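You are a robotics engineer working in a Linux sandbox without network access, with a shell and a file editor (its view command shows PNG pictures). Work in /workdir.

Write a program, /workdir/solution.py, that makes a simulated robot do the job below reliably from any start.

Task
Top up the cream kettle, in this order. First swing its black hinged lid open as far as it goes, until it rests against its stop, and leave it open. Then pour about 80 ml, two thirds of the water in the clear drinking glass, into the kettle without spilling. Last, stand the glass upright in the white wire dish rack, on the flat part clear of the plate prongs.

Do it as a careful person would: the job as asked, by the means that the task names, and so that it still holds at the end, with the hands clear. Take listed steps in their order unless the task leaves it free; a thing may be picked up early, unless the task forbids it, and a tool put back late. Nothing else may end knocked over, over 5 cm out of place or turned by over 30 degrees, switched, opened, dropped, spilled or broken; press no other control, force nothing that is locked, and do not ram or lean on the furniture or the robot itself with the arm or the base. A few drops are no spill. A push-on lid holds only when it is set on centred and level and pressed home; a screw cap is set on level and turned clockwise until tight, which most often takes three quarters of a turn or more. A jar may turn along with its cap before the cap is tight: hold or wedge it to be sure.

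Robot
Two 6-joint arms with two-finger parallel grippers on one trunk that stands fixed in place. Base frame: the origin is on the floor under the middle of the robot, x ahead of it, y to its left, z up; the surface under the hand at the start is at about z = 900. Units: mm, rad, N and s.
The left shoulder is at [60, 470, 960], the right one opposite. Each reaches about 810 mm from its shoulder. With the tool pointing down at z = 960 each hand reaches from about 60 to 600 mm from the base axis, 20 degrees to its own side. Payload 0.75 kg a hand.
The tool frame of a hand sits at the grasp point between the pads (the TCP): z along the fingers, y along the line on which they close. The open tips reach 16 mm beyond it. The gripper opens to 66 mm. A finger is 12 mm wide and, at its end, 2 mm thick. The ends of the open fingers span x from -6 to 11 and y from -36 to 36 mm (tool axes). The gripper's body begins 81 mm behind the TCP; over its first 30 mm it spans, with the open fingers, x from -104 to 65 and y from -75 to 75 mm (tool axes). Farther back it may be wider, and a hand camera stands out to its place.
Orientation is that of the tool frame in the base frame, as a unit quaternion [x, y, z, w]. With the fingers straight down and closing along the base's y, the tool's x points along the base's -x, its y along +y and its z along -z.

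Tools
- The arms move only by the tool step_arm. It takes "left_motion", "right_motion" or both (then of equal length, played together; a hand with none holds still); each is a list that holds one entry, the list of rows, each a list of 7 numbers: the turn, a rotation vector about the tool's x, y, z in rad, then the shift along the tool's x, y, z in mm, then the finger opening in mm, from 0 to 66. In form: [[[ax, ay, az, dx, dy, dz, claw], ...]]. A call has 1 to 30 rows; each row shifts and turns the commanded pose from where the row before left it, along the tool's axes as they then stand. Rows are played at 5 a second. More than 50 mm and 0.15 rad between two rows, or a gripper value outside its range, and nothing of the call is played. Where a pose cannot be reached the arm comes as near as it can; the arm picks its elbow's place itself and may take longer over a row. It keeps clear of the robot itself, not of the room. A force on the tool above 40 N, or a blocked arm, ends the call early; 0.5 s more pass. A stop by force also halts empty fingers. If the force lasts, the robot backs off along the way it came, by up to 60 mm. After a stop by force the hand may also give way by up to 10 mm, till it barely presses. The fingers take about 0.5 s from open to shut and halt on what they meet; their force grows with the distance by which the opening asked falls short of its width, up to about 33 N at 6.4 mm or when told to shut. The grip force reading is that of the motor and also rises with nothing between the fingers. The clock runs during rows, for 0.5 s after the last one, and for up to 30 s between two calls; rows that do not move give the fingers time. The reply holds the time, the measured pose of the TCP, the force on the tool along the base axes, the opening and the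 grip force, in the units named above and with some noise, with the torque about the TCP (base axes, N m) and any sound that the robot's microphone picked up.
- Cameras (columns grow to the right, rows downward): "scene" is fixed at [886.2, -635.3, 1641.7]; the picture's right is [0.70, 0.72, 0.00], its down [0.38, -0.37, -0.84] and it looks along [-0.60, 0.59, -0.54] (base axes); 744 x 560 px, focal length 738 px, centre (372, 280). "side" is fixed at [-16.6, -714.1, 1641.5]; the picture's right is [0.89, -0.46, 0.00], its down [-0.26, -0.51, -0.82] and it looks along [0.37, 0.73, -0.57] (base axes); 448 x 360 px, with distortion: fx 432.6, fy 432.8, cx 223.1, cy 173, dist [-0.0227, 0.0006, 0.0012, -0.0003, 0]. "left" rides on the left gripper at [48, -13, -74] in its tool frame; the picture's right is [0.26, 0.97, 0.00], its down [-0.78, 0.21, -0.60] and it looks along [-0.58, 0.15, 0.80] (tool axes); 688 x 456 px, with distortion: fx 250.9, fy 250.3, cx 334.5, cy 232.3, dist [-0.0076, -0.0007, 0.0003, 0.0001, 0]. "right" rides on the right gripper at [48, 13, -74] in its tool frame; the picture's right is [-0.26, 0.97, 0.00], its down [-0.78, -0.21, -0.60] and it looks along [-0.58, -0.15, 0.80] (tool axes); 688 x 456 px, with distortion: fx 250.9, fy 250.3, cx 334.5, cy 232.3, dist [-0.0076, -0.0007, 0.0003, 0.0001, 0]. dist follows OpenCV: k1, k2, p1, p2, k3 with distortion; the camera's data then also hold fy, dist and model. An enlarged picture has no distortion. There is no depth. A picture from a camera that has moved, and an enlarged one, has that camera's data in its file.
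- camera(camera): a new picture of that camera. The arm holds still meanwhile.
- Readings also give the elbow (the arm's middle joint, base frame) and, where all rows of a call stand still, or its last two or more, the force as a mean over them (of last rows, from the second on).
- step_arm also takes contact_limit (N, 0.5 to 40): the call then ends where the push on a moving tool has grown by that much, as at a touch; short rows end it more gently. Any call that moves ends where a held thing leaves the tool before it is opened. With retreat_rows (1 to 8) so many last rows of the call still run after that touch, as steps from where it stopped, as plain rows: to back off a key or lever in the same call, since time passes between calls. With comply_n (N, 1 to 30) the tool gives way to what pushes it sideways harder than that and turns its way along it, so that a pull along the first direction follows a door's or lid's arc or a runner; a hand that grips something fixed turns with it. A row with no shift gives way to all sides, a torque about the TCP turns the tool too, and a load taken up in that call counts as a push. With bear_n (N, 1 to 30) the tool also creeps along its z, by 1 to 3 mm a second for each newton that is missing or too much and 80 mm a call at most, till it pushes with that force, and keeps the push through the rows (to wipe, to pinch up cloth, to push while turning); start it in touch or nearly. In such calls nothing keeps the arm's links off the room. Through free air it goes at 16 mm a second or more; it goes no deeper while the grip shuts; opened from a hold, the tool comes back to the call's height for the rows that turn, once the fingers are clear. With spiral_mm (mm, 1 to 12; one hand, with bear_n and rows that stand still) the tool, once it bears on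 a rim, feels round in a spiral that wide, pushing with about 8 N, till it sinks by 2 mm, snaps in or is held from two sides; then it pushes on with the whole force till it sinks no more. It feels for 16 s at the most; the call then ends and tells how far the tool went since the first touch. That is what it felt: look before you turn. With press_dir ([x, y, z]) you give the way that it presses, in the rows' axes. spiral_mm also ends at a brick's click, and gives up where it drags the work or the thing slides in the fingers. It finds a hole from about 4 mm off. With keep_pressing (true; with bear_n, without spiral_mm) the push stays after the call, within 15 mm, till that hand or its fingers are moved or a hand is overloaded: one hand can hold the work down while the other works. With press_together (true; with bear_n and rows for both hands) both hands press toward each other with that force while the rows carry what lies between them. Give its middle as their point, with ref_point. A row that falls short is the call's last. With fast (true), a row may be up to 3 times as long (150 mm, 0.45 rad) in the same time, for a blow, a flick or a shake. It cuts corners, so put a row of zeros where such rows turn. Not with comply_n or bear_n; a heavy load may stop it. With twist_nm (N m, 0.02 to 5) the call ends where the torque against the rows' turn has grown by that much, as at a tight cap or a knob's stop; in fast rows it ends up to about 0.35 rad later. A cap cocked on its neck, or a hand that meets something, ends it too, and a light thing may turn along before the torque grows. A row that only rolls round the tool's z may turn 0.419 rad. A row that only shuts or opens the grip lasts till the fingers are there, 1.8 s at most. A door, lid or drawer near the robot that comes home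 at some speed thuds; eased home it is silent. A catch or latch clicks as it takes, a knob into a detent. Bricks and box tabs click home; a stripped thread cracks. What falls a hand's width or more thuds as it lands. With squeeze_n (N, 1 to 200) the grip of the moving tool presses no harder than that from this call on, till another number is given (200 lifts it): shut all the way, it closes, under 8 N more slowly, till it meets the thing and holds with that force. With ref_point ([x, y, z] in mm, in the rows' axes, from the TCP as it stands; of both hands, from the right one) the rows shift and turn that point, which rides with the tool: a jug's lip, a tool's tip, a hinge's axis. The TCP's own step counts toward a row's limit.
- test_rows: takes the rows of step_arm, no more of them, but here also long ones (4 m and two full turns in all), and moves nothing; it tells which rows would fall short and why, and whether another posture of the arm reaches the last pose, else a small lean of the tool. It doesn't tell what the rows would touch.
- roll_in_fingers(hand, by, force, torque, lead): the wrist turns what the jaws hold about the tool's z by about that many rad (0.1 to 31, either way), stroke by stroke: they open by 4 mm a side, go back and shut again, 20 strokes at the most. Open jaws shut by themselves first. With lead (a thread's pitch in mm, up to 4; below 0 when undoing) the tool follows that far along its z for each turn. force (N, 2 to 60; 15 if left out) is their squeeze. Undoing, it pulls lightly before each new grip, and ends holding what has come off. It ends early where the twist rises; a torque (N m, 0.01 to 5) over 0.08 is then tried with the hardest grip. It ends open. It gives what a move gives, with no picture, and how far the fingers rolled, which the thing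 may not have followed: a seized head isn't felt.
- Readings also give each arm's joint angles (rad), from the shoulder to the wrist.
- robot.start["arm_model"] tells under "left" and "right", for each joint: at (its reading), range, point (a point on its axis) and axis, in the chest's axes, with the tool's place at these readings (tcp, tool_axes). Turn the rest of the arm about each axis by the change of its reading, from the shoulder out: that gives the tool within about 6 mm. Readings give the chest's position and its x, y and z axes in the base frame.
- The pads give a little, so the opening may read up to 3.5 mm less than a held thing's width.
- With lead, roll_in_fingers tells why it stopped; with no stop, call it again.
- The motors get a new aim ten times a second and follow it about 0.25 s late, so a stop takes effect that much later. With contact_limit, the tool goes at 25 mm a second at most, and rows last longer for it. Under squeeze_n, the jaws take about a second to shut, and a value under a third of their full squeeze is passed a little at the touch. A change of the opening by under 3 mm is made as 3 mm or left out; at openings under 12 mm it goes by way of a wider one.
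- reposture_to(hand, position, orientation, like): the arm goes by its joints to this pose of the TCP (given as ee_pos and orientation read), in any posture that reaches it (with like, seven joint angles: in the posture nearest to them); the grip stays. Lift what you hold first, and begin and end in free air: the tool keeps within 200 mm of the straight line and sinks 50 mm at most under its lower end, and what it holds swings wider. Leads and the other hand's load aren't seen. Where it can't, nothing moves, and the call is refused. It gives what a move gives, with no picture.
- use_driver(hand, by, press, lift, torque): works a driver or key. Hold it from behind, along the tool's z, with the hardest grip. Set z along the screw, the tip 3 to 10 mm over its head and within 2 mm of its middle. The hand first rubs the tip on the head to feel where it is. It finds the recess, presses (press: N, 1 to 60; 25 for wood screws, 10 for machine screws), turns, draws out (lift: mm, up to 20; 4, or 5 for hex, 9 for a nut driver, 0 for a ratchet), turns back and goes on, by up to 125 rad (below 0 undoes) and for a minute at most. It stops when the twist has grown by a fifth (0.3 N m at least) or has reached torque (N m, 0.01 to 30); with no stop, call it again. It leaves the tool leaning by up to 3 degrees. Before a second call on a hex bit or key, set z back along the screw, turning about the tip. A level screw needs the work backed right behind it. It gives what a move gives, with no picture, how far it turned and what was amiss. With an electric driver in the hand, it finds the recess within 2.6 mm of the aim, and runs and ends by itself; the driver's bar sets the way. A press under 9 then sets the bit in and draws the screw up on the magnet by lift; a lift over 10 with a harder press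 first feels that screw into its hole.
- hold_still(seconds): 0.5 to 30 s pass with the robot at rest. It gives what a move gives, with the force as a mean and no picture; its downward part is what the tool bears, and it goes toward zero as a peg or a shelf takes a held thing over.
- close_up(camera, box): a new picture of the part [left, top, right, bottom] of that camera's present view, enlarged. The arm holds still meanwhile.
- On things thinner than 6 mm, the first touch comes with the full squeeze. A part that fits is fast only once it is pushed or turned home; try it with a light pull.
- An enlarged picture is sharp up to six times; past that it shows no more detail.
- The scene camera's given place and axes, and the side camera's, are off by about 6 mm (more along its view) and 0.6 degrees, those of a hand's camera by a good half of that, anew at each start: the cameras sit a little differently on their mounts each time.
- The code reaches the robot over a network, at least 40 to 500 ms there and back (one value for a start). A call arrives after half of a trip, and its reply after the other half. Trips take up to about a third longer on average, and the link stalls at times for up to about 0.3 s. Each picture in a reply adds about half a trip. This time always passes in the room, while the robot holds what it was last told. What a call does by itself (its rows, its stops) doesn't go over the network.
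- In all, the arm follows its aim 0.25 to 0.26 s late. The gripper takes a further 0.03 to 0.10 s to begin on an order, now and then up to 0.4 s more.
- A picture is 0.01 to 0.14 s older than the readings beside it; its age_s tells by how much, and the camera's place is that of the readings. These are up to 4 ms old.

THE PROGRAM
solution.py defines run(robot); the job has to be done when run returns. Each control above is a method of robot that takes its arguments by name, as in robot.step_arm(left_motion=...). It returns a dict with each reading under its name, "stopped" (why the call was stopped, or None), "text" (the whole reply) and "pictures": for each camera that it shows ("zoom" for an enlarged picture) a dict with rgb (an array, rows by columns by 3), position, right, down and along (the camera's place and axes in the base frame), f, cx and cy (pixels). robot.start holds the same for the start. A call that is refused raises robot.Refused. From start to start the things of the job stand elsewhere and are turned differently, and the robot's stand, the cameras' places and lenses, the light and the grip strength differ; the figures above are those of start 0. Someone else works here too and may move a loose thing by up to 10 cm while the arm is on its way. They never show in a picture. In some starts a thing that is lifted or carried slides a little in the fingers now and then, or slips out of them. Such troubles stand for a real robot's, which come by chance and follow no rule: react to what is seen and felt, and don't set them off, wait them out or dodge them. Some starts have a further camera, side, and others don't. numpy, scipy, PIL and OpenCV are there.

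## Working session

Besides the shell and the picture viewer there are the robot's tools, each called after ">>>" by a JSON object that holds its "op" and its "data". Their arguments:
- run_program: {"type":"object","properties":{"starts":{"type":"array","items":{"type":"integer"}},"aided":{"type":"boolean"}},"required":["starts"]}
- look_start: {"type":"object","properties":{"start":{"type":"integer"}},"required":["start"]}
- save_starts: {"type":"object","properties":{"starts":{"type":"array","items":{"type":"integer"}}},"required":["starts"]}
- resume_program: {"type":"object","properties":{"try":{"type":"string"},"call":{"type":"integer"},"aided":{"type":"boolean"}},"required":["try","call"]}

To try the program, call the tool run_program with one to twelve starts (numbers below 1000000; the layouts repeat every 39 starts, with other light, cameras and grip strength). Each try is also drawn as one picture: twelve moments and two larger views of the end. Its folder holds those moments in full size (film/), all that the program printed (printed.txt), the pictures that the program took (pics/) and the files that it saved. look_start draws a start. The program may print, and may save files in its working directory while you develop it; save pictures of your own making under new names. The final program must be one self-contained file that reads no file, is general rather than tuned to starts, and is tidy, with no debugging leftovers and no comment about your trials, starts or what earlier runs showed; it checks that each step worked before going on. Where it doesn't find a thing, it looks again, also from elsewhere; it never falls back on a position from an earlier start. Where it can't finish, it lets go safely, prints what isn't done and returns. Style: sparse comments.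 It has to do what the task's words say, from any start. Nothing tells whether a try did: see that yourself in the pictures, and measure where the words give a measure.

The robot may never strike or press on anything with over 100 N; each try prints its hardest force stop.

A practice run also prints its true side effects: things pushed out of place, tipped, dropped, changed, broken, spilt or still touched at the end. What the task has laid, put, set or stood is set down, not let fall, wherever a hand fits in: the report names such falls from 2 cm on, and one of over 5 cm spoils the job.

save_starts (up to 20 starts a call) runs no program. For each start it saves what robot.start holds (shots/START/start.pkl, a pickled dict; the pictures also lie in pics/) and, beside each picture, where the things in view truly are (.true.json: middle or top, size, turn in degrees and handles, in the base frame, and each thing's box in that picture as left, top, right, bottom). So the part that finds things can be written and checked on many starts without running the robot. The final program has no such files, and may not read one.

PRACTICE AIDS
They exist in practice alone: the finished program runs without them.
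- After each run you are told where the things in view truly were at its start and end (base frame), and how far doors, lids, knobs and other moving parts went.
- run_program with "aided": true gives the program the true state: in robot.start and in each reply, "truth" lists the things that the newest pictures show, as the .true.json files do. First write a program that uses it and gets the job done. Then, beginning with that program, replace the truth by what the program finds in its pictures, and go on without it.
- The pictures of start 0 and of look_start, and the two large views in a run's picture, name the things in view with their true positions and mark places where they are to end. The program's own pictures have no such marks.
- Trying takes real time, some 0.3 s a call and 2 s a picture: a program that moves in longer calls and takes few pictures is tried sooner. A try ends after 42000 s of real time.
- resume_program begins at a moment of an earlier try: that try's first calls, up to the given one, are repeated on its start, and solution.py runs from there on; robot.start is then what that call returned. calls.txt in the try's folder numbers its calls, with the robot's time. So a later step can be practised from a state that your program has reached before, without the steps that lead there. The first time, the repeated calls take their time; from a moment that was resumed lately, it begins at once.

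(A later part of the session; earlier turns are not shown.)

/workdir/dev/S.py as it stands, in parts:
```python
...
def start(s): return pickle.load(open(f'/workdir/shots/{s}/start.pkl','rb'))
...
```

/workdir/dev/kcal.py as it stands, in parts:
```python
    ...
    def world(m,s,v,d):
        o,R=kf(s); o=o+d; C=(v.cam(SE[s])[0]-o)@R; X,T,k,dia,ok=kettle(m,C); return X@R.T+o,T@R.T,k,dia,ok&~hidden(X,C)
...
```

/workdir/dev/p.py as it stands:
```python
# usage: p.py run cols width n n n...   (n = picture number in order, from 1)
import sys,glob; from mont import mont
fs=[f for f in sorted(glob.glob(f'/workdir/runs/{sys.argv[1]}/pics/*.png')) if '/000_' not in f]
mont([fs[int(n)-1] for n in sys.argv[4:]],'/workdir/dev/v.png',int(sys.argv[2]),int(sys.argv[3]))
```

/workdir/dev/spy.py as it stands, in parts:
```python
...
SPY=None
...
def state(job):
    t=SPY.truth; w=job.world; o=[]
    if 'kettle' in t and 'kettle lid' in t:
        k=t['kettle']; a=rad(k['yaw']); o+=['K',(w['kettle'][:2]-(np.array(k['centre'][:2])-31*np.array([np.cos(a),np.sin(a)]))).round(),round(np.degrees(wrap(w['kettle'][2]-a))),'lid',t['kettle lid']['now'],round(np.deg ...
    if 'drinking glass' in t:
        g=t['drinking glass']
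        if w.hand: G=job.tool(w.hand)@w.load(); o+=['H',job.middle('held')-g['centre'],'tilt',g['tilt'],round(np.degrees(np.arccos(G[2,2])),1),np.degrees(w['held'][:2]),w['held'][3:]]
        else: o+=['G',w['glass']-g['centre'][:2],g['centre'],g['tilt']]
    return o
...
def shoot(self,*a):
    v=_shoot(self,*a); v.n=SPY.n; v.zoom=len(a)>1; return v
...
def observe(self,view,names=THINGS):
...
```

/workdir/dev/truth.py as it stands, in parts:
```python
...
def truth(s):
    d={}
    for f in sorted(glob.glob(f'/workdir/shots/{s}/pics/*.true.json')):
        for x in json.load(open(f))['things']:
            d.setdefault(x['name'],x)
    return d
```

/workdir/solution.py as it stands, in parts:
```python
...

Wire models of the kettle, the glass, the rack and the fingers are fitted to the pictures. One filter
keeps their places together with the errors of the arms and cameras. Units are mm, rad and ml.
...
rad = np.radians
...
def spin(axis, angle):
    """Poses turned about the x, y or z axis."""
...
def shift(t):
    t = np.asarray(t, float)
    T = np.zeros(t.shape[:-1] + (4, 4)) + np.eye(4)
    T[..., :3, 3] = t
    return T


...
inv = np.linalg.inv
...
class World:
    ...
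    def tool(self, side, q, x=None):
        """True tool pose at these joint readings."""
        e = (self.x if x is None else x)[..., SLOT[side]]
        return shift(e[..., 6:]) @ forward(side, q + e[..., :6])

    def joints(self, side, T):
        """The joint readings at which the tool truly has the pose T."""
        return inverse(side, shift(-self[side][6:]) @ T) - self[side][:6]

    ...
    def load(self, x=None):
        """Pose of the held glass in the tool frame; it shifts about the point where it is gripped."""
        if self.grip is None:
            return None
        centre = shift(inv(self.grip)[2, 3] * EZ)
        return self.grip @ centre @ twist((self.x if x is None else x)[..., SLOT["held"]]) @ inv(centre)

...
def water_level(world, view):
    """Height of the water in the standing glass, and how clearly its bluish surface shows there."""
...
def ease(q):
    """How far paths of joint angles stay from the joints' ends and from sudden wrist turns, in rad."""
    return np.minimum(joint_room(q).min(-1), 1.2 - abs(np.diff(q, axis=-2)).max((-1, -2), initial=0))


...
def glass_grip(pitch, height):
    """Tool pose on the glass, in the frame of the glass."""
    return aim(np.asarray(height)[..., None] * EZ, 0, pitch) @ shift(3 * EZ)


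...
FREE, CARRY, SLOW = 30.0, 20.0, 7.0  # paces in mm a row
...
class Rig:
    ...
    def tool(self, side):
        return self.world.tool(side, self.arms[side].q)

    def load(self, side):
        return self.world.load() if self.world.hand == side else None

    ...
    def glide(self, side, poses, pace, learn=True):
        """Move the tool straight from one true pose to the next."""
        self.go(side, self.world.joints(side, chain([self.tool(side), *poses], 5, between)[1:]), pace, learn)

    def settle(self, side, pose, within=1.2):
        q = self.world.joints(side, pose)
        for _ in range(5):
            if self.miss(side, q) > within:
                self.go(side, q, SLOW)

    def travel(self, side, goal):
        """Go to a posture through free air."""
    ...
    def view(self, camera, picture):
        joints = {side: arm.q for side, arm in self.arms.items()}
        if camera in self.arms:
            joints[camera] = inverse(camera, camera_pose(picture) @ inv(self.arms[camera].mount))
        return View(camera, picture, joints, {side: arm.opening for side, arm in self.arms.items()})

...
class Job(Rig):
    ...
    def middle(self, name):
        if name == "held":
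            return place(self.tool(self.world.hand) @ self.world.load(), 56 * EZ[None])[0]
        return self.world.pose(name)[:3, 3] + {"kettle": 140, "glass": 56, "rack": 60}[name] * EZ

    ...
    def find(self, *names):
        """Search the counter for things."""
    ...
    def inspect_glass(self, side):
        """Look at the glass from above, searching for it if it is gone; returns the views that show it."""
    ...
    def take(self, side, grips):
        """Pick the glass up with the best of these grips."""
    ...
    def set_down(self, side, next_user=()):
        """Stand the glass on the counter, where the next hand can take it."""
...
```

```bash
cd /workdir && cut -c1-190 runs/011_start0/log.txt
```

```text
[  0    0]   see 0 left work fingers 0.97
[  0    0]   see 0 right work fingers 0.98
[  4    5]   see 2 left find fingers 0.92
[  4    5] located rack 0.00 -> True cpu 4
[  4    5] located body 0 -> True cpu 1
[  4    5] located glass 0 -> True cpu 1
[  6   15]   see 3 left study_kettle rack 0.84 body 0.64 fingers 0.90
[  8   20]   see 4 left study_kettle rack 0.65 body 0.75 glass 0.49 fingers 0.88
[ 12   32]   see 5 right study_kettle rack 0.68 body 0.69 glass 0.08! fingers 0.97
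[ 14   38]   see 6 right study_kettle rack 0.67 body 0.60 fingers 0.90
[ 15   38]   see 7 scene* study_kettle kettle 0.71
[ 15   38]   see 6 right study_kettle kettle 0.68
[ 15   38]   see 5 right study_kettle kettle 0.72
[ 15   38]   see 4 left study_kettle kettle 0.85
[ 15   38]   see 3 left study_kettle kettle 0.71
[ 15   38]   see 2 left study_kettle kettle 0.75
[ 15   38]   see 2 left read_lid
[ 15   38]   see 3 left read_lid lid 0.78
[ 15   38]   see 4 left read_lid lid 0.81
[ 15   38]   see 5 right read_lid lid 0.95
[ 15   38]   see 6 right read_lid lid 0.90
[ 15   38]   see 7 scene* read_lid lid 0.91
[ 15   38] read_lid -> 0.00 cpu 1 K [-3. -2.] 0 lid -0.00 0 G [-6.  -2.1] [456.0, 257.0, 956.0] 0
[ 15   38] study_kettle -> None cpu 4 K [-3. -2.] 0 lid -0.00 0 G [-6.  -2.1] [456.0, 257.0, 956.0] 0
[ 15   38] find rack kettle glass -> None cpu 10 K [-3. -2.] 0 lid -0.00 0 G [-6.  -2.1] [456.0, 257.0, 956.0] 0
[ 15   38] plan_opening -> (6, 'right', np.float64(0.65)) cpu 0
[ 19   54]   see 8 left still_there rack 0.59 lid 0.66 fingers 0.21!
[ 20   54]   see 9 scene* <genexpr> rack 0.73 kettle 0.72 lid 0.86 glass 0.69
[ 25   68]   see 10 right still_there rack 0.76 kettle 0.75 lid 0.91 glass 0.30! fingers 0.78
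[ 31   79] press_on left 36 -> True cpu 0 K [-3. -2.] 0 lid -0.00 0 G [-4.8 -2.4] [456.0, 257.0, 956.0] 0
[ 35   87]   see 11 right still_there rack 0.70 lid 0.73 glass 0.16! fingers 0.83
[ 36   87]   see 12 scene* <genexpr> rack 0.70 kettle 0.72 lid 0.88 glass 0.69
[ 39   94] grip right 0.00 -> 22.70 cpu 0 K [-3. -1.] 1 lid 0.00 0 G [-4.6 -2.1] [456.0, 257.0, 956.0] 0
[ 54  129] pull_knob right -0.00 -> None cpu 0 K [0. 4.] 1 lid 82.00 82 G [-4.6 -2.1] [456.0, 257.0, 956.0] 0
[ 56  132] grip right 38.00 -> 37.80 cpu 0 K [0. 4.] 1 lid 82.00 82 G [-4.6 -2.1] [456.0, 257.0, 956.0] 0
[ 61  148] swing_lid -> None cpu 3 K [0. 4.] 1 lid 81.90 82 G [-4.6 -2.1] [456.0, 257.0, 956.0] 0
[ 62  150] grip right 66.00 -> 65.60 cpu 0 K [0. 4.] 1 lid 81.90 82 G [-4.6 -2.1] [456.0, 257.0, 956.0] 0
[ 65  160] grip left 66.00 -> 65.90 cpu 0 K [0. 4.] 1 lid 81.90 82 G [-4.6 -2.1] [456.0, 257.0, 956.0] 0
[ 68  166]   see 13 scene* <genexpr> rack 0.70 kettle 0.72 glass 0.69
[ 68  166]   see 14 left <genexpr> rack 0.71 kettle 0.65 fingers 0.85
[ 68  166]   see 13 scene* read_lid lid 0.60
[ 68  166]   see 14 left read_lid lid 0.61
[ 68  166] read_lid -> 1.43 cpu 0 K [-3. -1.] 0 lid 81.90 82 G [-4.9 -2.1] [456.0, 257.0, 956.0] 0
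[ 68  166] lid_is_open -> True cpu 1 K [-3. -1.] 0 lid 81.90 82 G [-4.9 -2.1] [456.0, 257.0, 956.0] 0
[ 70  171]   see 15 left inspect_glass rack 0.62 kettle 0.87 glass 0.51 fingers 0.95
[ 72  171]   see 16 left* inspect_glass glass 0.64
[ 72  171]   see 17 scene* inspect_glass glass 0.67
[ 73  171] bare_spots -> 12 cpu 0
[ 73  171] water_level -> [75.0, 0.8] cpu 0
[ 73  171] water_level -> [74.5, 0.81] cpu 0
[ 73  171] water -> 121.10 cpu 1 K [-4. -1.] 0 lid 81.90 82 G [-5.5 -0.3] [456.0, 257.0, 956.0] 0
[ 73  171] grip_options left -> [8, 8, 8, 7] cpu 1
[ 73  171] grip_options right -> [11, 14, 14, 19] cpu 1
[ 75  177]   see 19 left inspect_glass rack 0.63 kettle 0.87 glass 0.50 fingers 0.93
[ 77  177]   see 20 left* inspect_glass glass 0.65
[ 77  177]   see 21 scene* inspect_glass glass 0.66
[ 78  177] bare_spots -> 12 cpu 0
[ 81  187]   see 23 left still_there rack 0.40 glass 0.17! fingers 0.96
[ 82  187]   see 24 scene* <genexpr> rack 0.71 glass 0.66
[ 84  192]   see 25 left still_there rack 0.38 glass 0.28! fingers 0.94
[ 85  192]   see 26 scene* <genexpr> rack 0.68 glass 0.63
[ 88  200] grip left 0.00 -> 56.20 cpu 0 K [-4. -1.] 0 lid 81.90 82 G [-5.  -0.8] [456.0, 257.0, 956.0] 0
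[ 90  205] grip left 0.00 -> 56.20 cpu 0 K [-4. -1.] 0 lid 81.90 82 H [-4.4 -0.7  1.2] tilt 0 0.40 [0. 0.] [0. 0. 0.]
[ 90  205] lift left -> True cpu 0 K [-4. -1.] 0 lid 81.90 82 H [-4.4 -0.7  1.2] tilt 0 0.40 [0. 0.] [0. 0. 0.]
[ 90  205] take left -> None cpu 2 K [-4. -1.] 0 lid 81.90 82 H [-4.4 -0.7  1.2] tilt 0 0.40 [0. 0.] [0. 0. 0.]
[ 90  205] fetch -> left cpu 4 K [-4. -1.] 0 lid 81.90 82 H [-4.4 -0.7  1.2] tilt 0 0.40 [0. 0.] [0. 0. 0.]
[ 94  221]   see 27 left check_hold kettle 0.40 lid 0.19! held 0.41
[ 95  221]   see 28 scene* check_hold held 0.62
[ 95  221] check_hold left -> None cpu 1 K [-3. -1.] 0 lid 81.90 82 H [-5.2 -2.4 -1. ] tilt 0 0.10 [-0.2 -0.2] [ 0.2  0.2 -1.9]
[ 96  221]   see 29 left still_there kettle 0.39 lid 0.18! held 0.42
[ 98  228]   see 30 left check_hold kettle 0.57 lid 0.39! held 0.49
[ 99  228]   see 31 scene* check_hold held 0.64
[ 99  228] check_hold left -> None cpu 1 K [-3. -1.] 0 lid 81.90 82 H [-5.8 -0.3 -2.2] tilt 42 43.10 [-0.3  0.9] [-1.3 -0.  -2.5]
[100  228]   see 32 left still_there kettle 0.56 lid 0.46 held 0.48
[104  243]   see 33 left check_hold kettle 0.51 lid 0.59 held 0.55
[105  243]   see 34 scene* check_hold held 0.62
[105  243] check_hold left -> None cpu 1 K [-3. -1.] 0 lid 81.90 82 H [-5.5  0.4 -1.6] tilt 71 72.00 [-0.5  0.7] [-1.6 -0.1 -2.7]
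[112  262] pour left 0.95 1.30 -> None cpu 4 K [-3. -1.] 0 lid 81.90 82 H [-4.6  1.  -1.3] tilt 1 0.40 [-0.5  0.7] [-1.6 -0.1 -2.7]
[112  262] grip_options left rack -> [8, 7, 6, 7, 6] cpu 2
[112  262] plan_spot -> (np.float64(14.244596560160183), array([450.4, 256.6, 900. ])) cpu 2
[116  283]   see 35 left check_hold rack 0.32! held 0.40
[117  283]   see 36 scene* check_hold held 0.69
[117  283] check_hold left -> None cpu 1 K [-3. -1.] 0 lid 81.90 82 H [-6.6 -1.6 -1.4] tilt 1 0.50 [-0.9  0.3] [-3.4  0.2 -2.2]
[119  288]   see 37 left check_hold rack 0.34! held 0.38
[120  288]   see 38 scene* check_hold held 0.66
[120  288] check_hold left -> None cpu 1 K [-3. -1.] 0 lid 81.90 82 H [-6.3 -1.7 -1.1] tilt 1 0.20 [-0.8  0.5] [-3.9  0.3 -2.5]
[125  297] press_on left 40 -> True cpu 0 K [-3. -1.] 0 lid 81.90 82 H [-6.1 -1.1 -1.8] tilt 0 1.00 [-0.8  0.5] [-3.9  0.3 -2.5]
[127  300] grip left 66.00 -> 65.90 cpu 0 K [-3. -1.] 0 lid 81.90 82 G [-7.1 -1.1] [460.0, 258.0, 956.0] 0
[127  300] drop_hold left 900.00 -> None cpu 0 K [-3. -1.] 0 lid 81.90 82 G [-7.1 -1.1] [460.0, 258.0, 956.0] 0
[128  304] set_down left -> None cpu 3 K [-3. -1.] 0 lid 81.90 82 G [-7.1 -1.1] [460.0, 258.0, 956.0] 0
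[131  311]   see 39 left inspect_glass rack 0.64 kettle 0.87 glass 0.51 fingers 0.92
[133  311]   see 40 left* inspect_glass glass 0.64
[133  311]   see 41 scene* inspect_glass glass 0.70
[134  311] bare_spots -> 11 cpu 0
[134  311] water_level -> [42.25, 0.89] cpu 0
[134  311] water_level -> [42.5, 0.75] cpu 0
[134  311] water -> 47.78 cpu 1 K [-4. -1.] 0 lid 81.90 82 G [-6.6 -0.8] [460.0, 258.0, 956.0] 0
[134  311] grip_options left rack -> [8, 7, 6, 7, 6] cpu 1
[136  317]   see 43 left inspect_glass rack 0.63 kettle 0.88 glass 0.50 fingers 0.92
[138  317]   see 44 left* inspect_glass glass 0.63
[138  317]   see 45 scene* inspect_glass glass 0.70
[139  317] bare_spots -> 12 cpu 0
[141  322]   see 47 left still_there rack 0.55 kettle 0.81 glass 0.50 fingers 0.96
[144  327]   see 48 left still_there rack 0.45 glass 0.54 fingers 0.95
[147  335] grip left 0.00 -> 58.30 cpu 0 K [-4. -1.] 0 lid 81.90 82 G [-5.8 -0.6] [459.0, 258.0, 956.0] 0
[149  340] grip left 0.00 -> 58.30 cpu 0 K [-4. -1.] 0 lid 81.90 82 H [-6.6 -0.7  0.8] tilt 0 0.20 [0. 0.] [0. 0. 0.]
[149  340] lift left -> True cpu 0 K [-4. -1.] 0 lid 81.90 82 H [-6.6 -0.7  0.8] tilt 0 0.20 [0. 0.] [0. 0. 0.]
[149  340] take left -> None cpu 1 K [-4. -1.] 0 lid 81.90 82 H [-6.6 -0.7  0.8] tilt 0 0.20 [0. 0.] [0. 0. 0.]
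[149  340] fetch rack -> left cpu 3 K [-4. -1.] 0 lid 81.90 82 H [-6.6 -0.7  0.8] tilt 0 0.20 [0. 0.] [0. 0. 0.]
[152  350]   see 49 left check_hold rack 0.44 held 0.73
[153  350]   see 50 scene* check_hold held 0.64
[153  350] check_hold left -> None cpu 0 K [-4. -1.] 0 lid 81.90 82 H [-5.4 -1.   0. ] tilt 15 15.30 [ 0.8 -0.2] [ 1.1 -0.2 -1.2]
[155  357]   see 51 left check_hold rack 0.41 held 0.44
[156  357]   see 52 scene* check_hold held 0.66
[156  357] check_hold left -> None cpu 0 K [-4. -1.] 0 lid 81.90 82 H [-4.5 -0.1 -0.7] tilt 1 0.40 [1.  0.4] [ 0.4 -0.2 -1.6]
[160  364] press_on left 40 -> True cpu 0 K [-4. -1.] 0 lid 81.90 82 H [-5.4  0.1 -1.2] tilt 0 0.90 [1.  0.4] [ 0.4 -0.2 -1.6]
[162  368] grip left 66.00 -> 65.90 cpu 0 K [-4. -1.] 0 lid 81.90 82 G [-5.4 -0.9] [619.0, 219.0, 984.0] 0
[162  368] drop_hold left 927.50 -> None cpu 0 K [-4. -1.] 0 lid 81.90 82 G [-5.4 -0.9] [619.0, 219.0, 984.0] 0
[164  370]   see 53 left still_there rack 0.52 kettle 0.81 glass 0.48 fingers 0.92
[166  379] rack_glass -> None cpu 5 K [-4. -1.] 0 lid 81.90 82 G [-5.2 -0.7] [619.0, 219.0, 984.0] 0
[166  379] cpu 32.44
```

```bash
cd /workdir
mkdir -p ckpt && cat src/*.py > ckpt/v1.py && cp -r src ckpt/src1
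```

```text
(no output)
```

View /workdir/runs/011_start0/film.png

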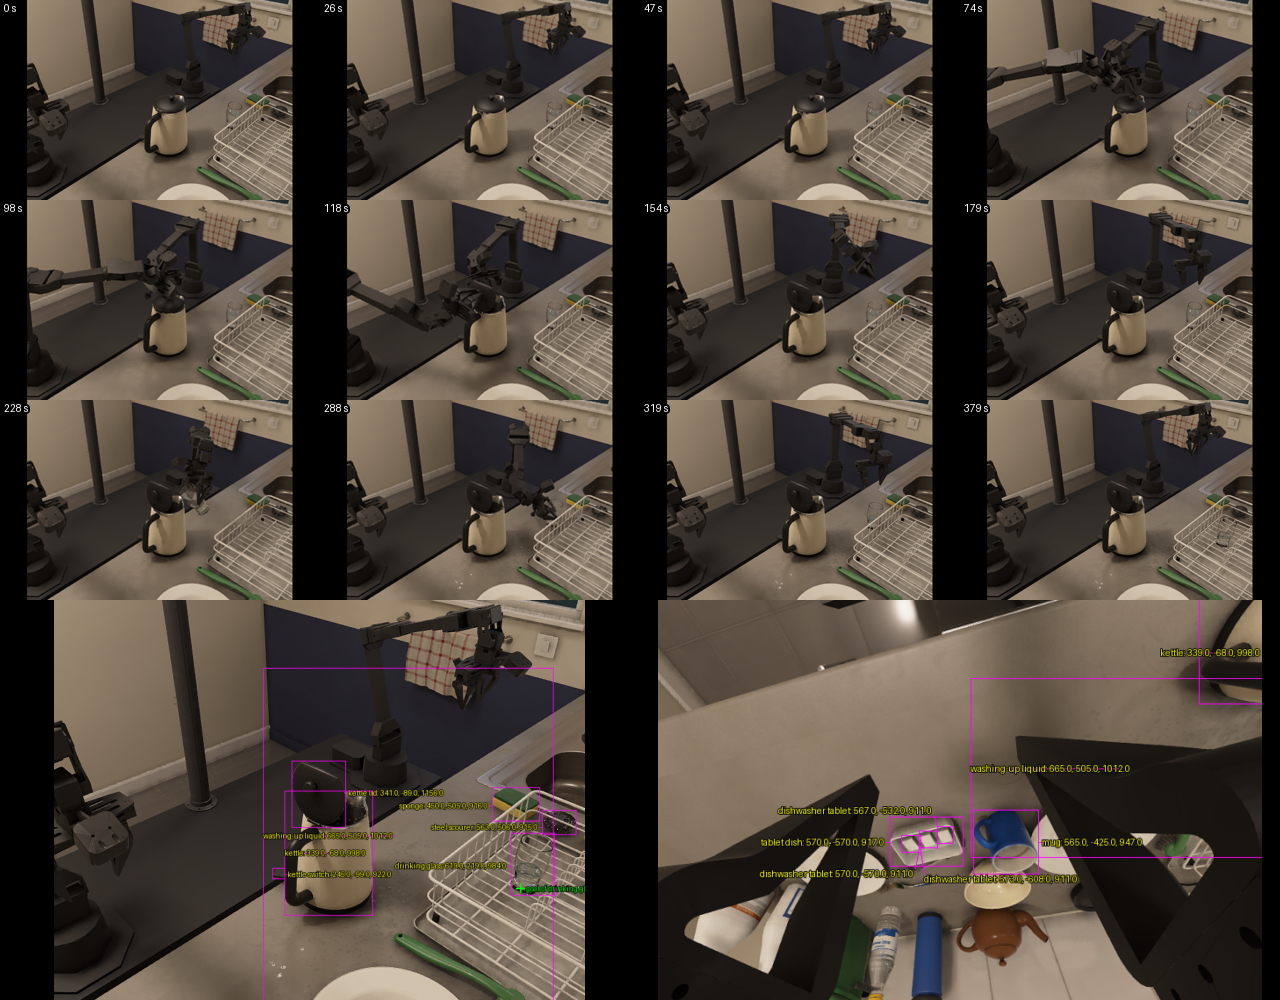

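```bash
cd /workdir/dev && python p.py 011_start0 2 744 34 33 22 42 && ls ../runs/011_start0/film
```

```text
00_0s.png
01_26s.png
02_47s.png
03_74s.png
04_98s.png
05_118s.png
06_154s.png
07_179s.png
08_228s.png
09_288s.png
10_319s.png
11_379s.png
```

View /workdir/dev/v.png

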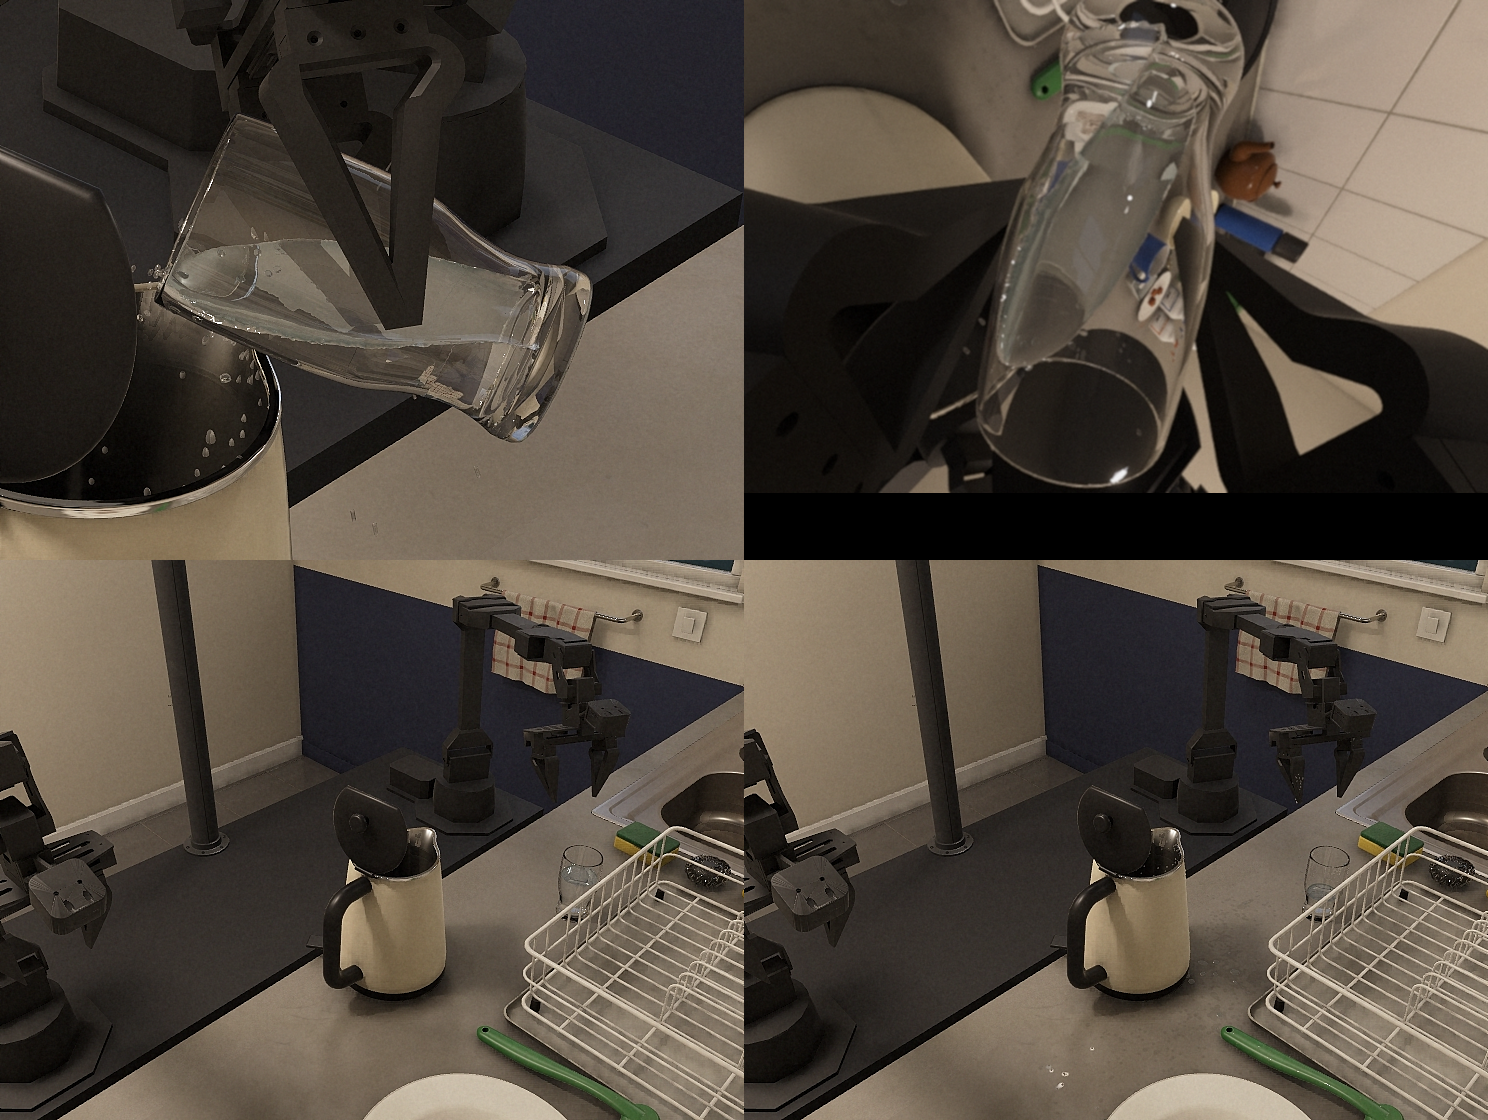

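```bash
cd /workdir && cat > dev/x4.py <<'EOF'
def work(self):
    Job.study_kettle=lambda s,v:None
    for side in self.arms: self.observe(self.view(side, self.robot.start["pictures"][side]), ["fingers"])
    self.find("rack","kettle","glass")
    lv=lambda: np.round([water_level(self.world,v) for v in self.inspect_glass('left')],2).tolist()
    a=lv(); self.take('left',[(0,glass_grip(rad(22),58))])
    k=int(SPY.truth['drinking glass']['yaw']); T=TILT
    best=None
    for h in rad(np.arange(-60,61,10)):
        for d in (90,-90):
            t=rad(np.linspace(0,T,12)); G=shift([430,300,1120])@spin(2,h+rad(d))@spin(1,t)@shift([0,0,-56])@spin(2,-rad(d))
            q=self.world.joints('left',G@inv(self.world.load()))
            if best is None or ease(q)>best[0]: best=ease(q),G
    P=best[1]@inv(self.world.load())
    self.travel('left',self.world.joints('left',P[0])); self.glide('left',P[1:7],CARRY); self.glide('left',P[7:],8); self.settle('left',P[-1]); self.robot.hold_still(seconds=4)
    self.shoot('scene',self.middle('held'),100)
    tl=np.degrees(np.arccos((self.tool('left')@self.world.load())[2,2])),SPY.truth['drinking glass']['tilt']
    self.glide('left',P[::-1][1:],CARRY); self.set_down('left')
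    print('LEVEL',a,'tilt',np.round(tl,1),lv() if T<90 else '')
Job.work=work
EOF
(cat src/*.py dev/spy.py dev/x4.py; echo "TILT=112") > solution.py
```

```text
(no output)
```

>>> {"op": "run_program", "data": {"starts": [0,2,9,13], "aided": true}}

```text
start 0: the program ran to its end; ended at 116 s after 50 calls; force stops 0; side effects: spilled 119 ml or g; kettle lid was not taken as far as it goes; something was spilt; picture: runs/012_start0/film.png
truly, at the start (base frame, mm): kettle lid middle [340.0, -34.0, 1099.0], turned to -0.0 degrees (shut 0.0, open 82.0); drinking glass middle [456.0, 257.0, 956.0], turned 162.0 degrees; kettle middle [342.0, -62.0, 998.0], turned -84.0 degrees; rack top [595.0, 210.0, 928.0], turned -90.0 degrees; sponge middle [450.0, 505.0, 916.0]; mug middle [565.0, -425.0, 947.0], turned -130.0 degrees; steel scourer middle [563.0, 506.0, 915.0]; dishwasher tablet middle [567.0, -532.0, 911.0], turned -86.0 degrees; dishwasher tablet middle [570.0, -570.0, 911.0], turned -83.0 degrees; tablet dish middle [570.0, -570.0, 917.0], turned -86.0 degrees; dishwasher tablet middle [573.0, -608.0, 911.0], turned -80.0 degrees; washing-up liquid middle [665.0, 505.0, 1012.0], turned -15.0 degrees; top kitchen unit drawer middle [484.0, -353.0, 772.0], slid to 0.0 (shut 0.0, open 460.0); kettle switch middle [249.0, -96.0, 922.0], turned to -0.0 degrees (shut 0.0, open 14.0); dishwasher program dial middle [255.0, 240.0, 777.0], turned to 0.0 degrees (shut 0.0, open 240.0)
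truly, at the end (base frame, mm): kettle lid middle [340.0, -34.0, 1099.0], turned to -0.0 degrees (shut 0.0, open 82.0); drinking glass middle [461.0, 258.0, 956.0], turned 162.0 degrees; kettle middle [342.0, -62.0, 998.0], turned -84.0 degrees; rack top [595.0, 210.0, 928.0], turned -90.0 degrees; dishwasher program dial middle [255.0, 240.0, 777.0], turned to 0.0 degrees (shut 0.0, open 240.0); dish rack middle [678.0, 210.0, 967.0], turned -90.0 degrees; drip tray middle [678.0, 210.0, 906.0], turned -90.0 degrees; sponge middle [450.0, 505.0, 916.0]; kettle switch middle [249.0, -96.0, 922.0], turned to -0.0 degrees (shut 0.0, open 14.0); mug middle [565.0, -425.0, 947.0], turned -130.0 degrees; steel scourer middle [563.0, 506.0, 915.0]; dishwasher tablet middle [567.0, -532.0, 911.0], turned -86.0 degrees; dish brush middle [635.0, -45.0, 920.0], turned 2.0 degrees; dishwasher tablet middle [570.0, -570.0, 911.0], turned -83.0 degrees; tablet dish middle [570.0, -570.0, 917.0], turned -86.0 degrees; dishwasher tablet middle [573.0, -608.0, 911.0], turned -80.0 degrees
truly, parts that move: kettle lid turns from 0 (shut) to 82 (open) degrees: -0 at the start, -0 to -0 on the way, -0 at the end; top kitchen unit drawer slides from 0 (shut) to 460 (open) mm: 0 at the start, 0 to 0 on the way, 0 at the end; kettle switch turns from 0 (shut) to 14 (open) degrees: -0 at the start, -0 to -0 on the way, -0 at the end; dishwasher program dial turns from 0 (shut) to 240 (open) degrees: 0 at the start, 0 to 0 on the way, 0 at the end
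LEVEL [[75.5, 0.81], [74.5, 0.81]] tilt [112.1 112. ]

start 2: the program ran to its end; ended at 103 s after 49 calls; force stops 0; side effects: spilled 119 ml or g; kettle lid was not taken as far as it goes; something was spilt; picture: runs/012_start2/film.png
truly, at the start (base frame, mm): kettle lid middle [349.0, -18.0, 1099.0], turned to -0.0 degrees (shut 0.0, open 82.0); drinking glass middle [327.0, 255.0, 956.0], turned -120.0 degrees; kettle middle [357.0, -45.0, 998.0], turned -72.0 degrees; rack top [595.0, 260.0, 928.0], turned -90.0 degrees; sponge middle [450.0, 555.0, 916.0]; mug middle [565.0, -375.0, 947.0], turned -130.0 degrees; dishwasher tablet middle [567.0, -482.0, 911.0], turned -86.0 degrees; steel scourer middle [563.0, 556.0, 915.0]; dishwasher tablet middle [570.0, -520.0, 911.0], turned -83.0 degrees; tablet dish middle [570.0, -520.0, 917.0], turned -86.0 degrees; dishwasher tablet middle [573.0, -558.0, 911.0], turned -80.0 degrees; washing-up liquid middle [665.0, 555.0, 1012.0], turned -15.0 degrees; dishwasher program dial middle [255.0, 290.0, 777.0], turned to 0.0 degrees (shut 0.0, open 240.0); kettle switch middle [272.0, -97.0, 922.0], turned to -0.0 degrees (shut 0.0, open 14.0)
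truly, at the end (base frame, mm): kettle lid middle [349.0, -18.0, 1099.0], turned to -0.0 degrees (shut 0.0, open 82.0); drinking glass middle [326.0, 255.0, 956.0], turned -120.0 degrees; kettle middle [357.0, -45.0, 998.0], turned -72.0 degrees; rack top [595.0, 260.0, 928.0], turned -90.0 degrees; dishwasher program dial middle [255.0, 290.0, 777.0], turned to 0.0 degrees (shut 0.0, open 240.0); dishwasher power button middle [264.0, 350.0, 771.0], slid to -0.0 (shut 0.0, open 2.0); kettle switch middle [272.0, -97.0, 922.0], turned to -0.0 degrees (shut 0.0, open 14.0); mug middle [565.0, -375.0, 947.0], turned -130.0 degrees; dishwasher tablet middle [567.0, -482.0, 911.0], turned -86.0 degrees; dishwasher tablet middle [570.0, -520.0, 911.0], turned -83.0 degrees; tablet dish middle [570.0, -520.0, 917.0], turned -86.0 degrees; dishwasher tablet middle [573.0, -558.0, 911.0], turned -80.0 degrees; sponge middle [450.0, 555.0, 916.0]; drip tray middle [678.0, 260.0, 906.0], turned -90.0 degrees; dish rack middle [678.0, 260.0, 967.0], turned -90.0 degrees
truly, parts that move: kettle lid turns from 0 (shut) to 82 (open) degrees: -0 at the start, -0 to -0 on the way, -0 at the end; dishwasher program dial turns from 0 (shut) to 240 (open) degrees: 0 at the start, 0 to 0 on the way, 0 at the end; kettle switch turns from 0 (shut) to 14 (open) degrees: -0 at the start, -0 to -0 on the way, -0 at the end; dishwasher power button slides from 0 (shut) to 2 (open) mm: -0 at the start, -0 to -0 on the way, -0 at the end
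LEVEL [[73.75, 0.85], [74.0, 0.86]] tilt [112.1 112. ]

start 9: the program ran to its end; ended at 108 s after 51 calls; force stops 0; side effects: spilled 87 ml or g; spilled 33 ml, which were soaked up; kettle lid was not taken as far as it goes; something was spilt; picture: runs/012_start9/film.png
truly, at the start (base frame, mm): kettle lid middle [379.0, 37.0, 1099.0], turned to -0.0 degrees (shut 0.0, open 82.0); drinking glass middle [350.0, 217.0, 956.0], turned 120.0 degrees; kettle middle [362.0, 15.0, 998.0], turned -127.0 degrees; rack top [595.0, 260.0, 928.0], turned -90.0 degrees; sponge middle [450.0, 555.0, 916.0]; mug middle [565.0, -375.0, 947.0], turned -130.0 degrees; dishwasher tablet middle [567.0, -482.0, 911.0], turned -86.0 degrees; steel scourer middle [563.0, 556.0, 915.0]; dishwasher tablet middle [570.0, -520.0, 911.0], turned -83.0 degrees; tablet dish middle [570.0, -520.0, 917.0], turned -86.0 degrees; dishwasher tablet middle [573.0, -558.0, 911.0], turned -80.0 degrees; washing-up liquid middle [665.0, 555.0, 1012.0], turned -15.0 degrees; dishwasher program dial middle [255.0, 290.0, 777.0], turned to 0.0 degrees (shut 0.0, open 240.0)
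truly, at the end (base frame, mm): kettle lid middle [379.0, 37.0, 1099.0], turned to -0.0 degrees (shut 0.0, open 82.0); drinking glass middle [351.0, 218.0, 956.0], turned 117.0 degrees; kettle middle [362.0, 15.0, 998.0], turned -127.0 degrees; rack top [595.0, 260.0, 928.0], turned -90.0 degrees; dishwasher program dial middle [255.0, 290.0, 777.0], turned to 0.0 degrees (shut 0.0, open 240.0); kettle switch middle [271.0, 54.0, 922.0], turned to -0.0 degrees (shut 0.0, open 14.0); sponge middle [450.0, 555.0, 916.0]; dish rack middle [678.0, 260.0, 967.0], turned -90.0 degrees; drip tray middle [678.0, 260.0, 906.0], turned -90.0 degrees; steel scourer middle [563.0, 556.0, 915.0]; dishwasher tablet middle [567.0, -482.0, 911.0], turned -86.0 degrees; mug middle [565.0, -375.0, 947.0], turned -130.0 degrees; dishwasher tablet middle [570.0, -520.0, 911.0], turned -83.0 degrees; tablet dish middle [570.0, -520.0, 917.0], turned -86.0 degrees; dishwasher tablet middle [573.0, -558.0, 911.0], turned -80.0 degrees; washing-up liquid middle [665.0, 555.0, 1012.0], turned -15.0 degrees
truly, parts that move: kettle lid turns from 0 (shut) to 82 (open) degrees: -0 at the start, -0 to -0 on the way, -0 at the end; dishwasher program dial turns from 0 (shut) to 240 (open) degrees: 0 at the start, 0 to 0 on the way, 0 at the end; kettle switch turns from 0 (shut) to 14 (open) degrees: -0 at the start, -0 to -0 on the way, -0 at the end
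LEVEL [[74.75, 0.88], [72.25, 0.47]] tilt [112.1 111. ]

start 13: the program ran to its end; ended at 116 s after 53 calls; force stops 0; side effects: spilled 74 ml or g; spilled 45 ml, which were soaked up; kettle lid was not taken as far as it goes; something was spilt; picture: runs/012_start13/film.png
truly, at the start (base frame, mm): kettle lid middle [380.0, -117.0, 1099.0], turned to -0.0 degrees (shut 0.0, open 82.0); drinking glass middle [413.0, 177.0, 956.0], turned -135.0 degrees; kettle middle [352.0, -115.0, 998.0], turned 176.0 degrees; rack top [595.0, 110.0, 928.0], turned -90.0 degrees; sponge middle [450.0, 405.0, 916.0]; mug middle [565.0, -525.0, 947.0], turned -130.0 degrees; steel scourer middle [563.0, 406.0, 915.0]; dishwasher tablet middle [567.0, -632.0, 911.0], turned -86.0 degrees; washing-up liquid middle [665.0, 405.0, 1012.0], turned -15.0 degrees; dishwasher tablet middle [570.0, -670.0, 911.0], turned -83.0 degrees; tablet dish middle [570.0, -670.0, 917.0], turned -86.0 degrees; top kitchen unit drawer middle [484.0, -453.0, 772.0], slid to 0.0 (shut 0.0, open 460.0); dishwasher tablet middle [573.0, -708.0, 911.0], turned -80.0 degrees; dinner plate middle [642.0, -330.0, 912.0], turned -90.0 degrees
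truly, at the end (base frame, mm): kettle lid middle [380.0, -117.0, 1099.0], turned to -0.0 degrees (shut 0.0, open 82.0); drinking glass middle [413.0, 177.0, 956.0], turned -140.0 degrees; kettle middle [352.0, -115.0, 998.0], turned 176.0 degrees; rack top [595.0, 110.0, 928.0], turned -90.0 degrees; kettle switch middle [335.0, -17.0, 922.0], turned to -0.0 degrees (shut 0.0, open 14.0); dishwasher program dial middle [255.0, 140.0, 777.0], turned to 0.0 degrees (shut 0.0, open 240.0); sponge middle [450.0, 405.0, 916.0]; dish rack middle [678.0, 110.0, 967.0], turned -90.0 degrees; drip tray middle [678.0, 110.0, 906.0], turned -90.0 degrees; mug middle [565.0, -525.0, 947.0], turned -130.0 degrees; steel scourer middle [563.0, 406.0, 915.0]; dishwasher tablet middle [567.0, -632.0, 911.0], turned -86.0 degrees; dishwasher tablet middle [570.0, -670.0, 911.0], turned -83.0 degrees; tablet dish middle [570.0, -670.0, 917.0], turned -86.0 degrees; washing-up liquid middle [665.0, 405.0, 1012.0], turned -15.0 degrees; dish brush middle [635.0, -145.0, 920.0], turned 2.0 degrees
truly, parts that move: kettle lid turns from 0 (shut) to 82 (open) degrees: -0 at the start, -0 to -0 on the way, -0 at the end; top kitchen unit drawer slides from 0 (shut) to 460 (open) mm: 0 at the start, 0 to 0 on the way, 0 at the end; kettle switch turns from 0 (shut) to 14 (open) degrees: -0 at the start, -0 to -0 on the way, -0 at the end; dishwasher program dial turns from 0 (shut) to 240 (open) degrees: 0 at the start, 0 to 0 on the way, 0 at the end
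LEVEL [[74.0, 0.85], [74.25, 0.86]] tilt [112.1 112. ]
```

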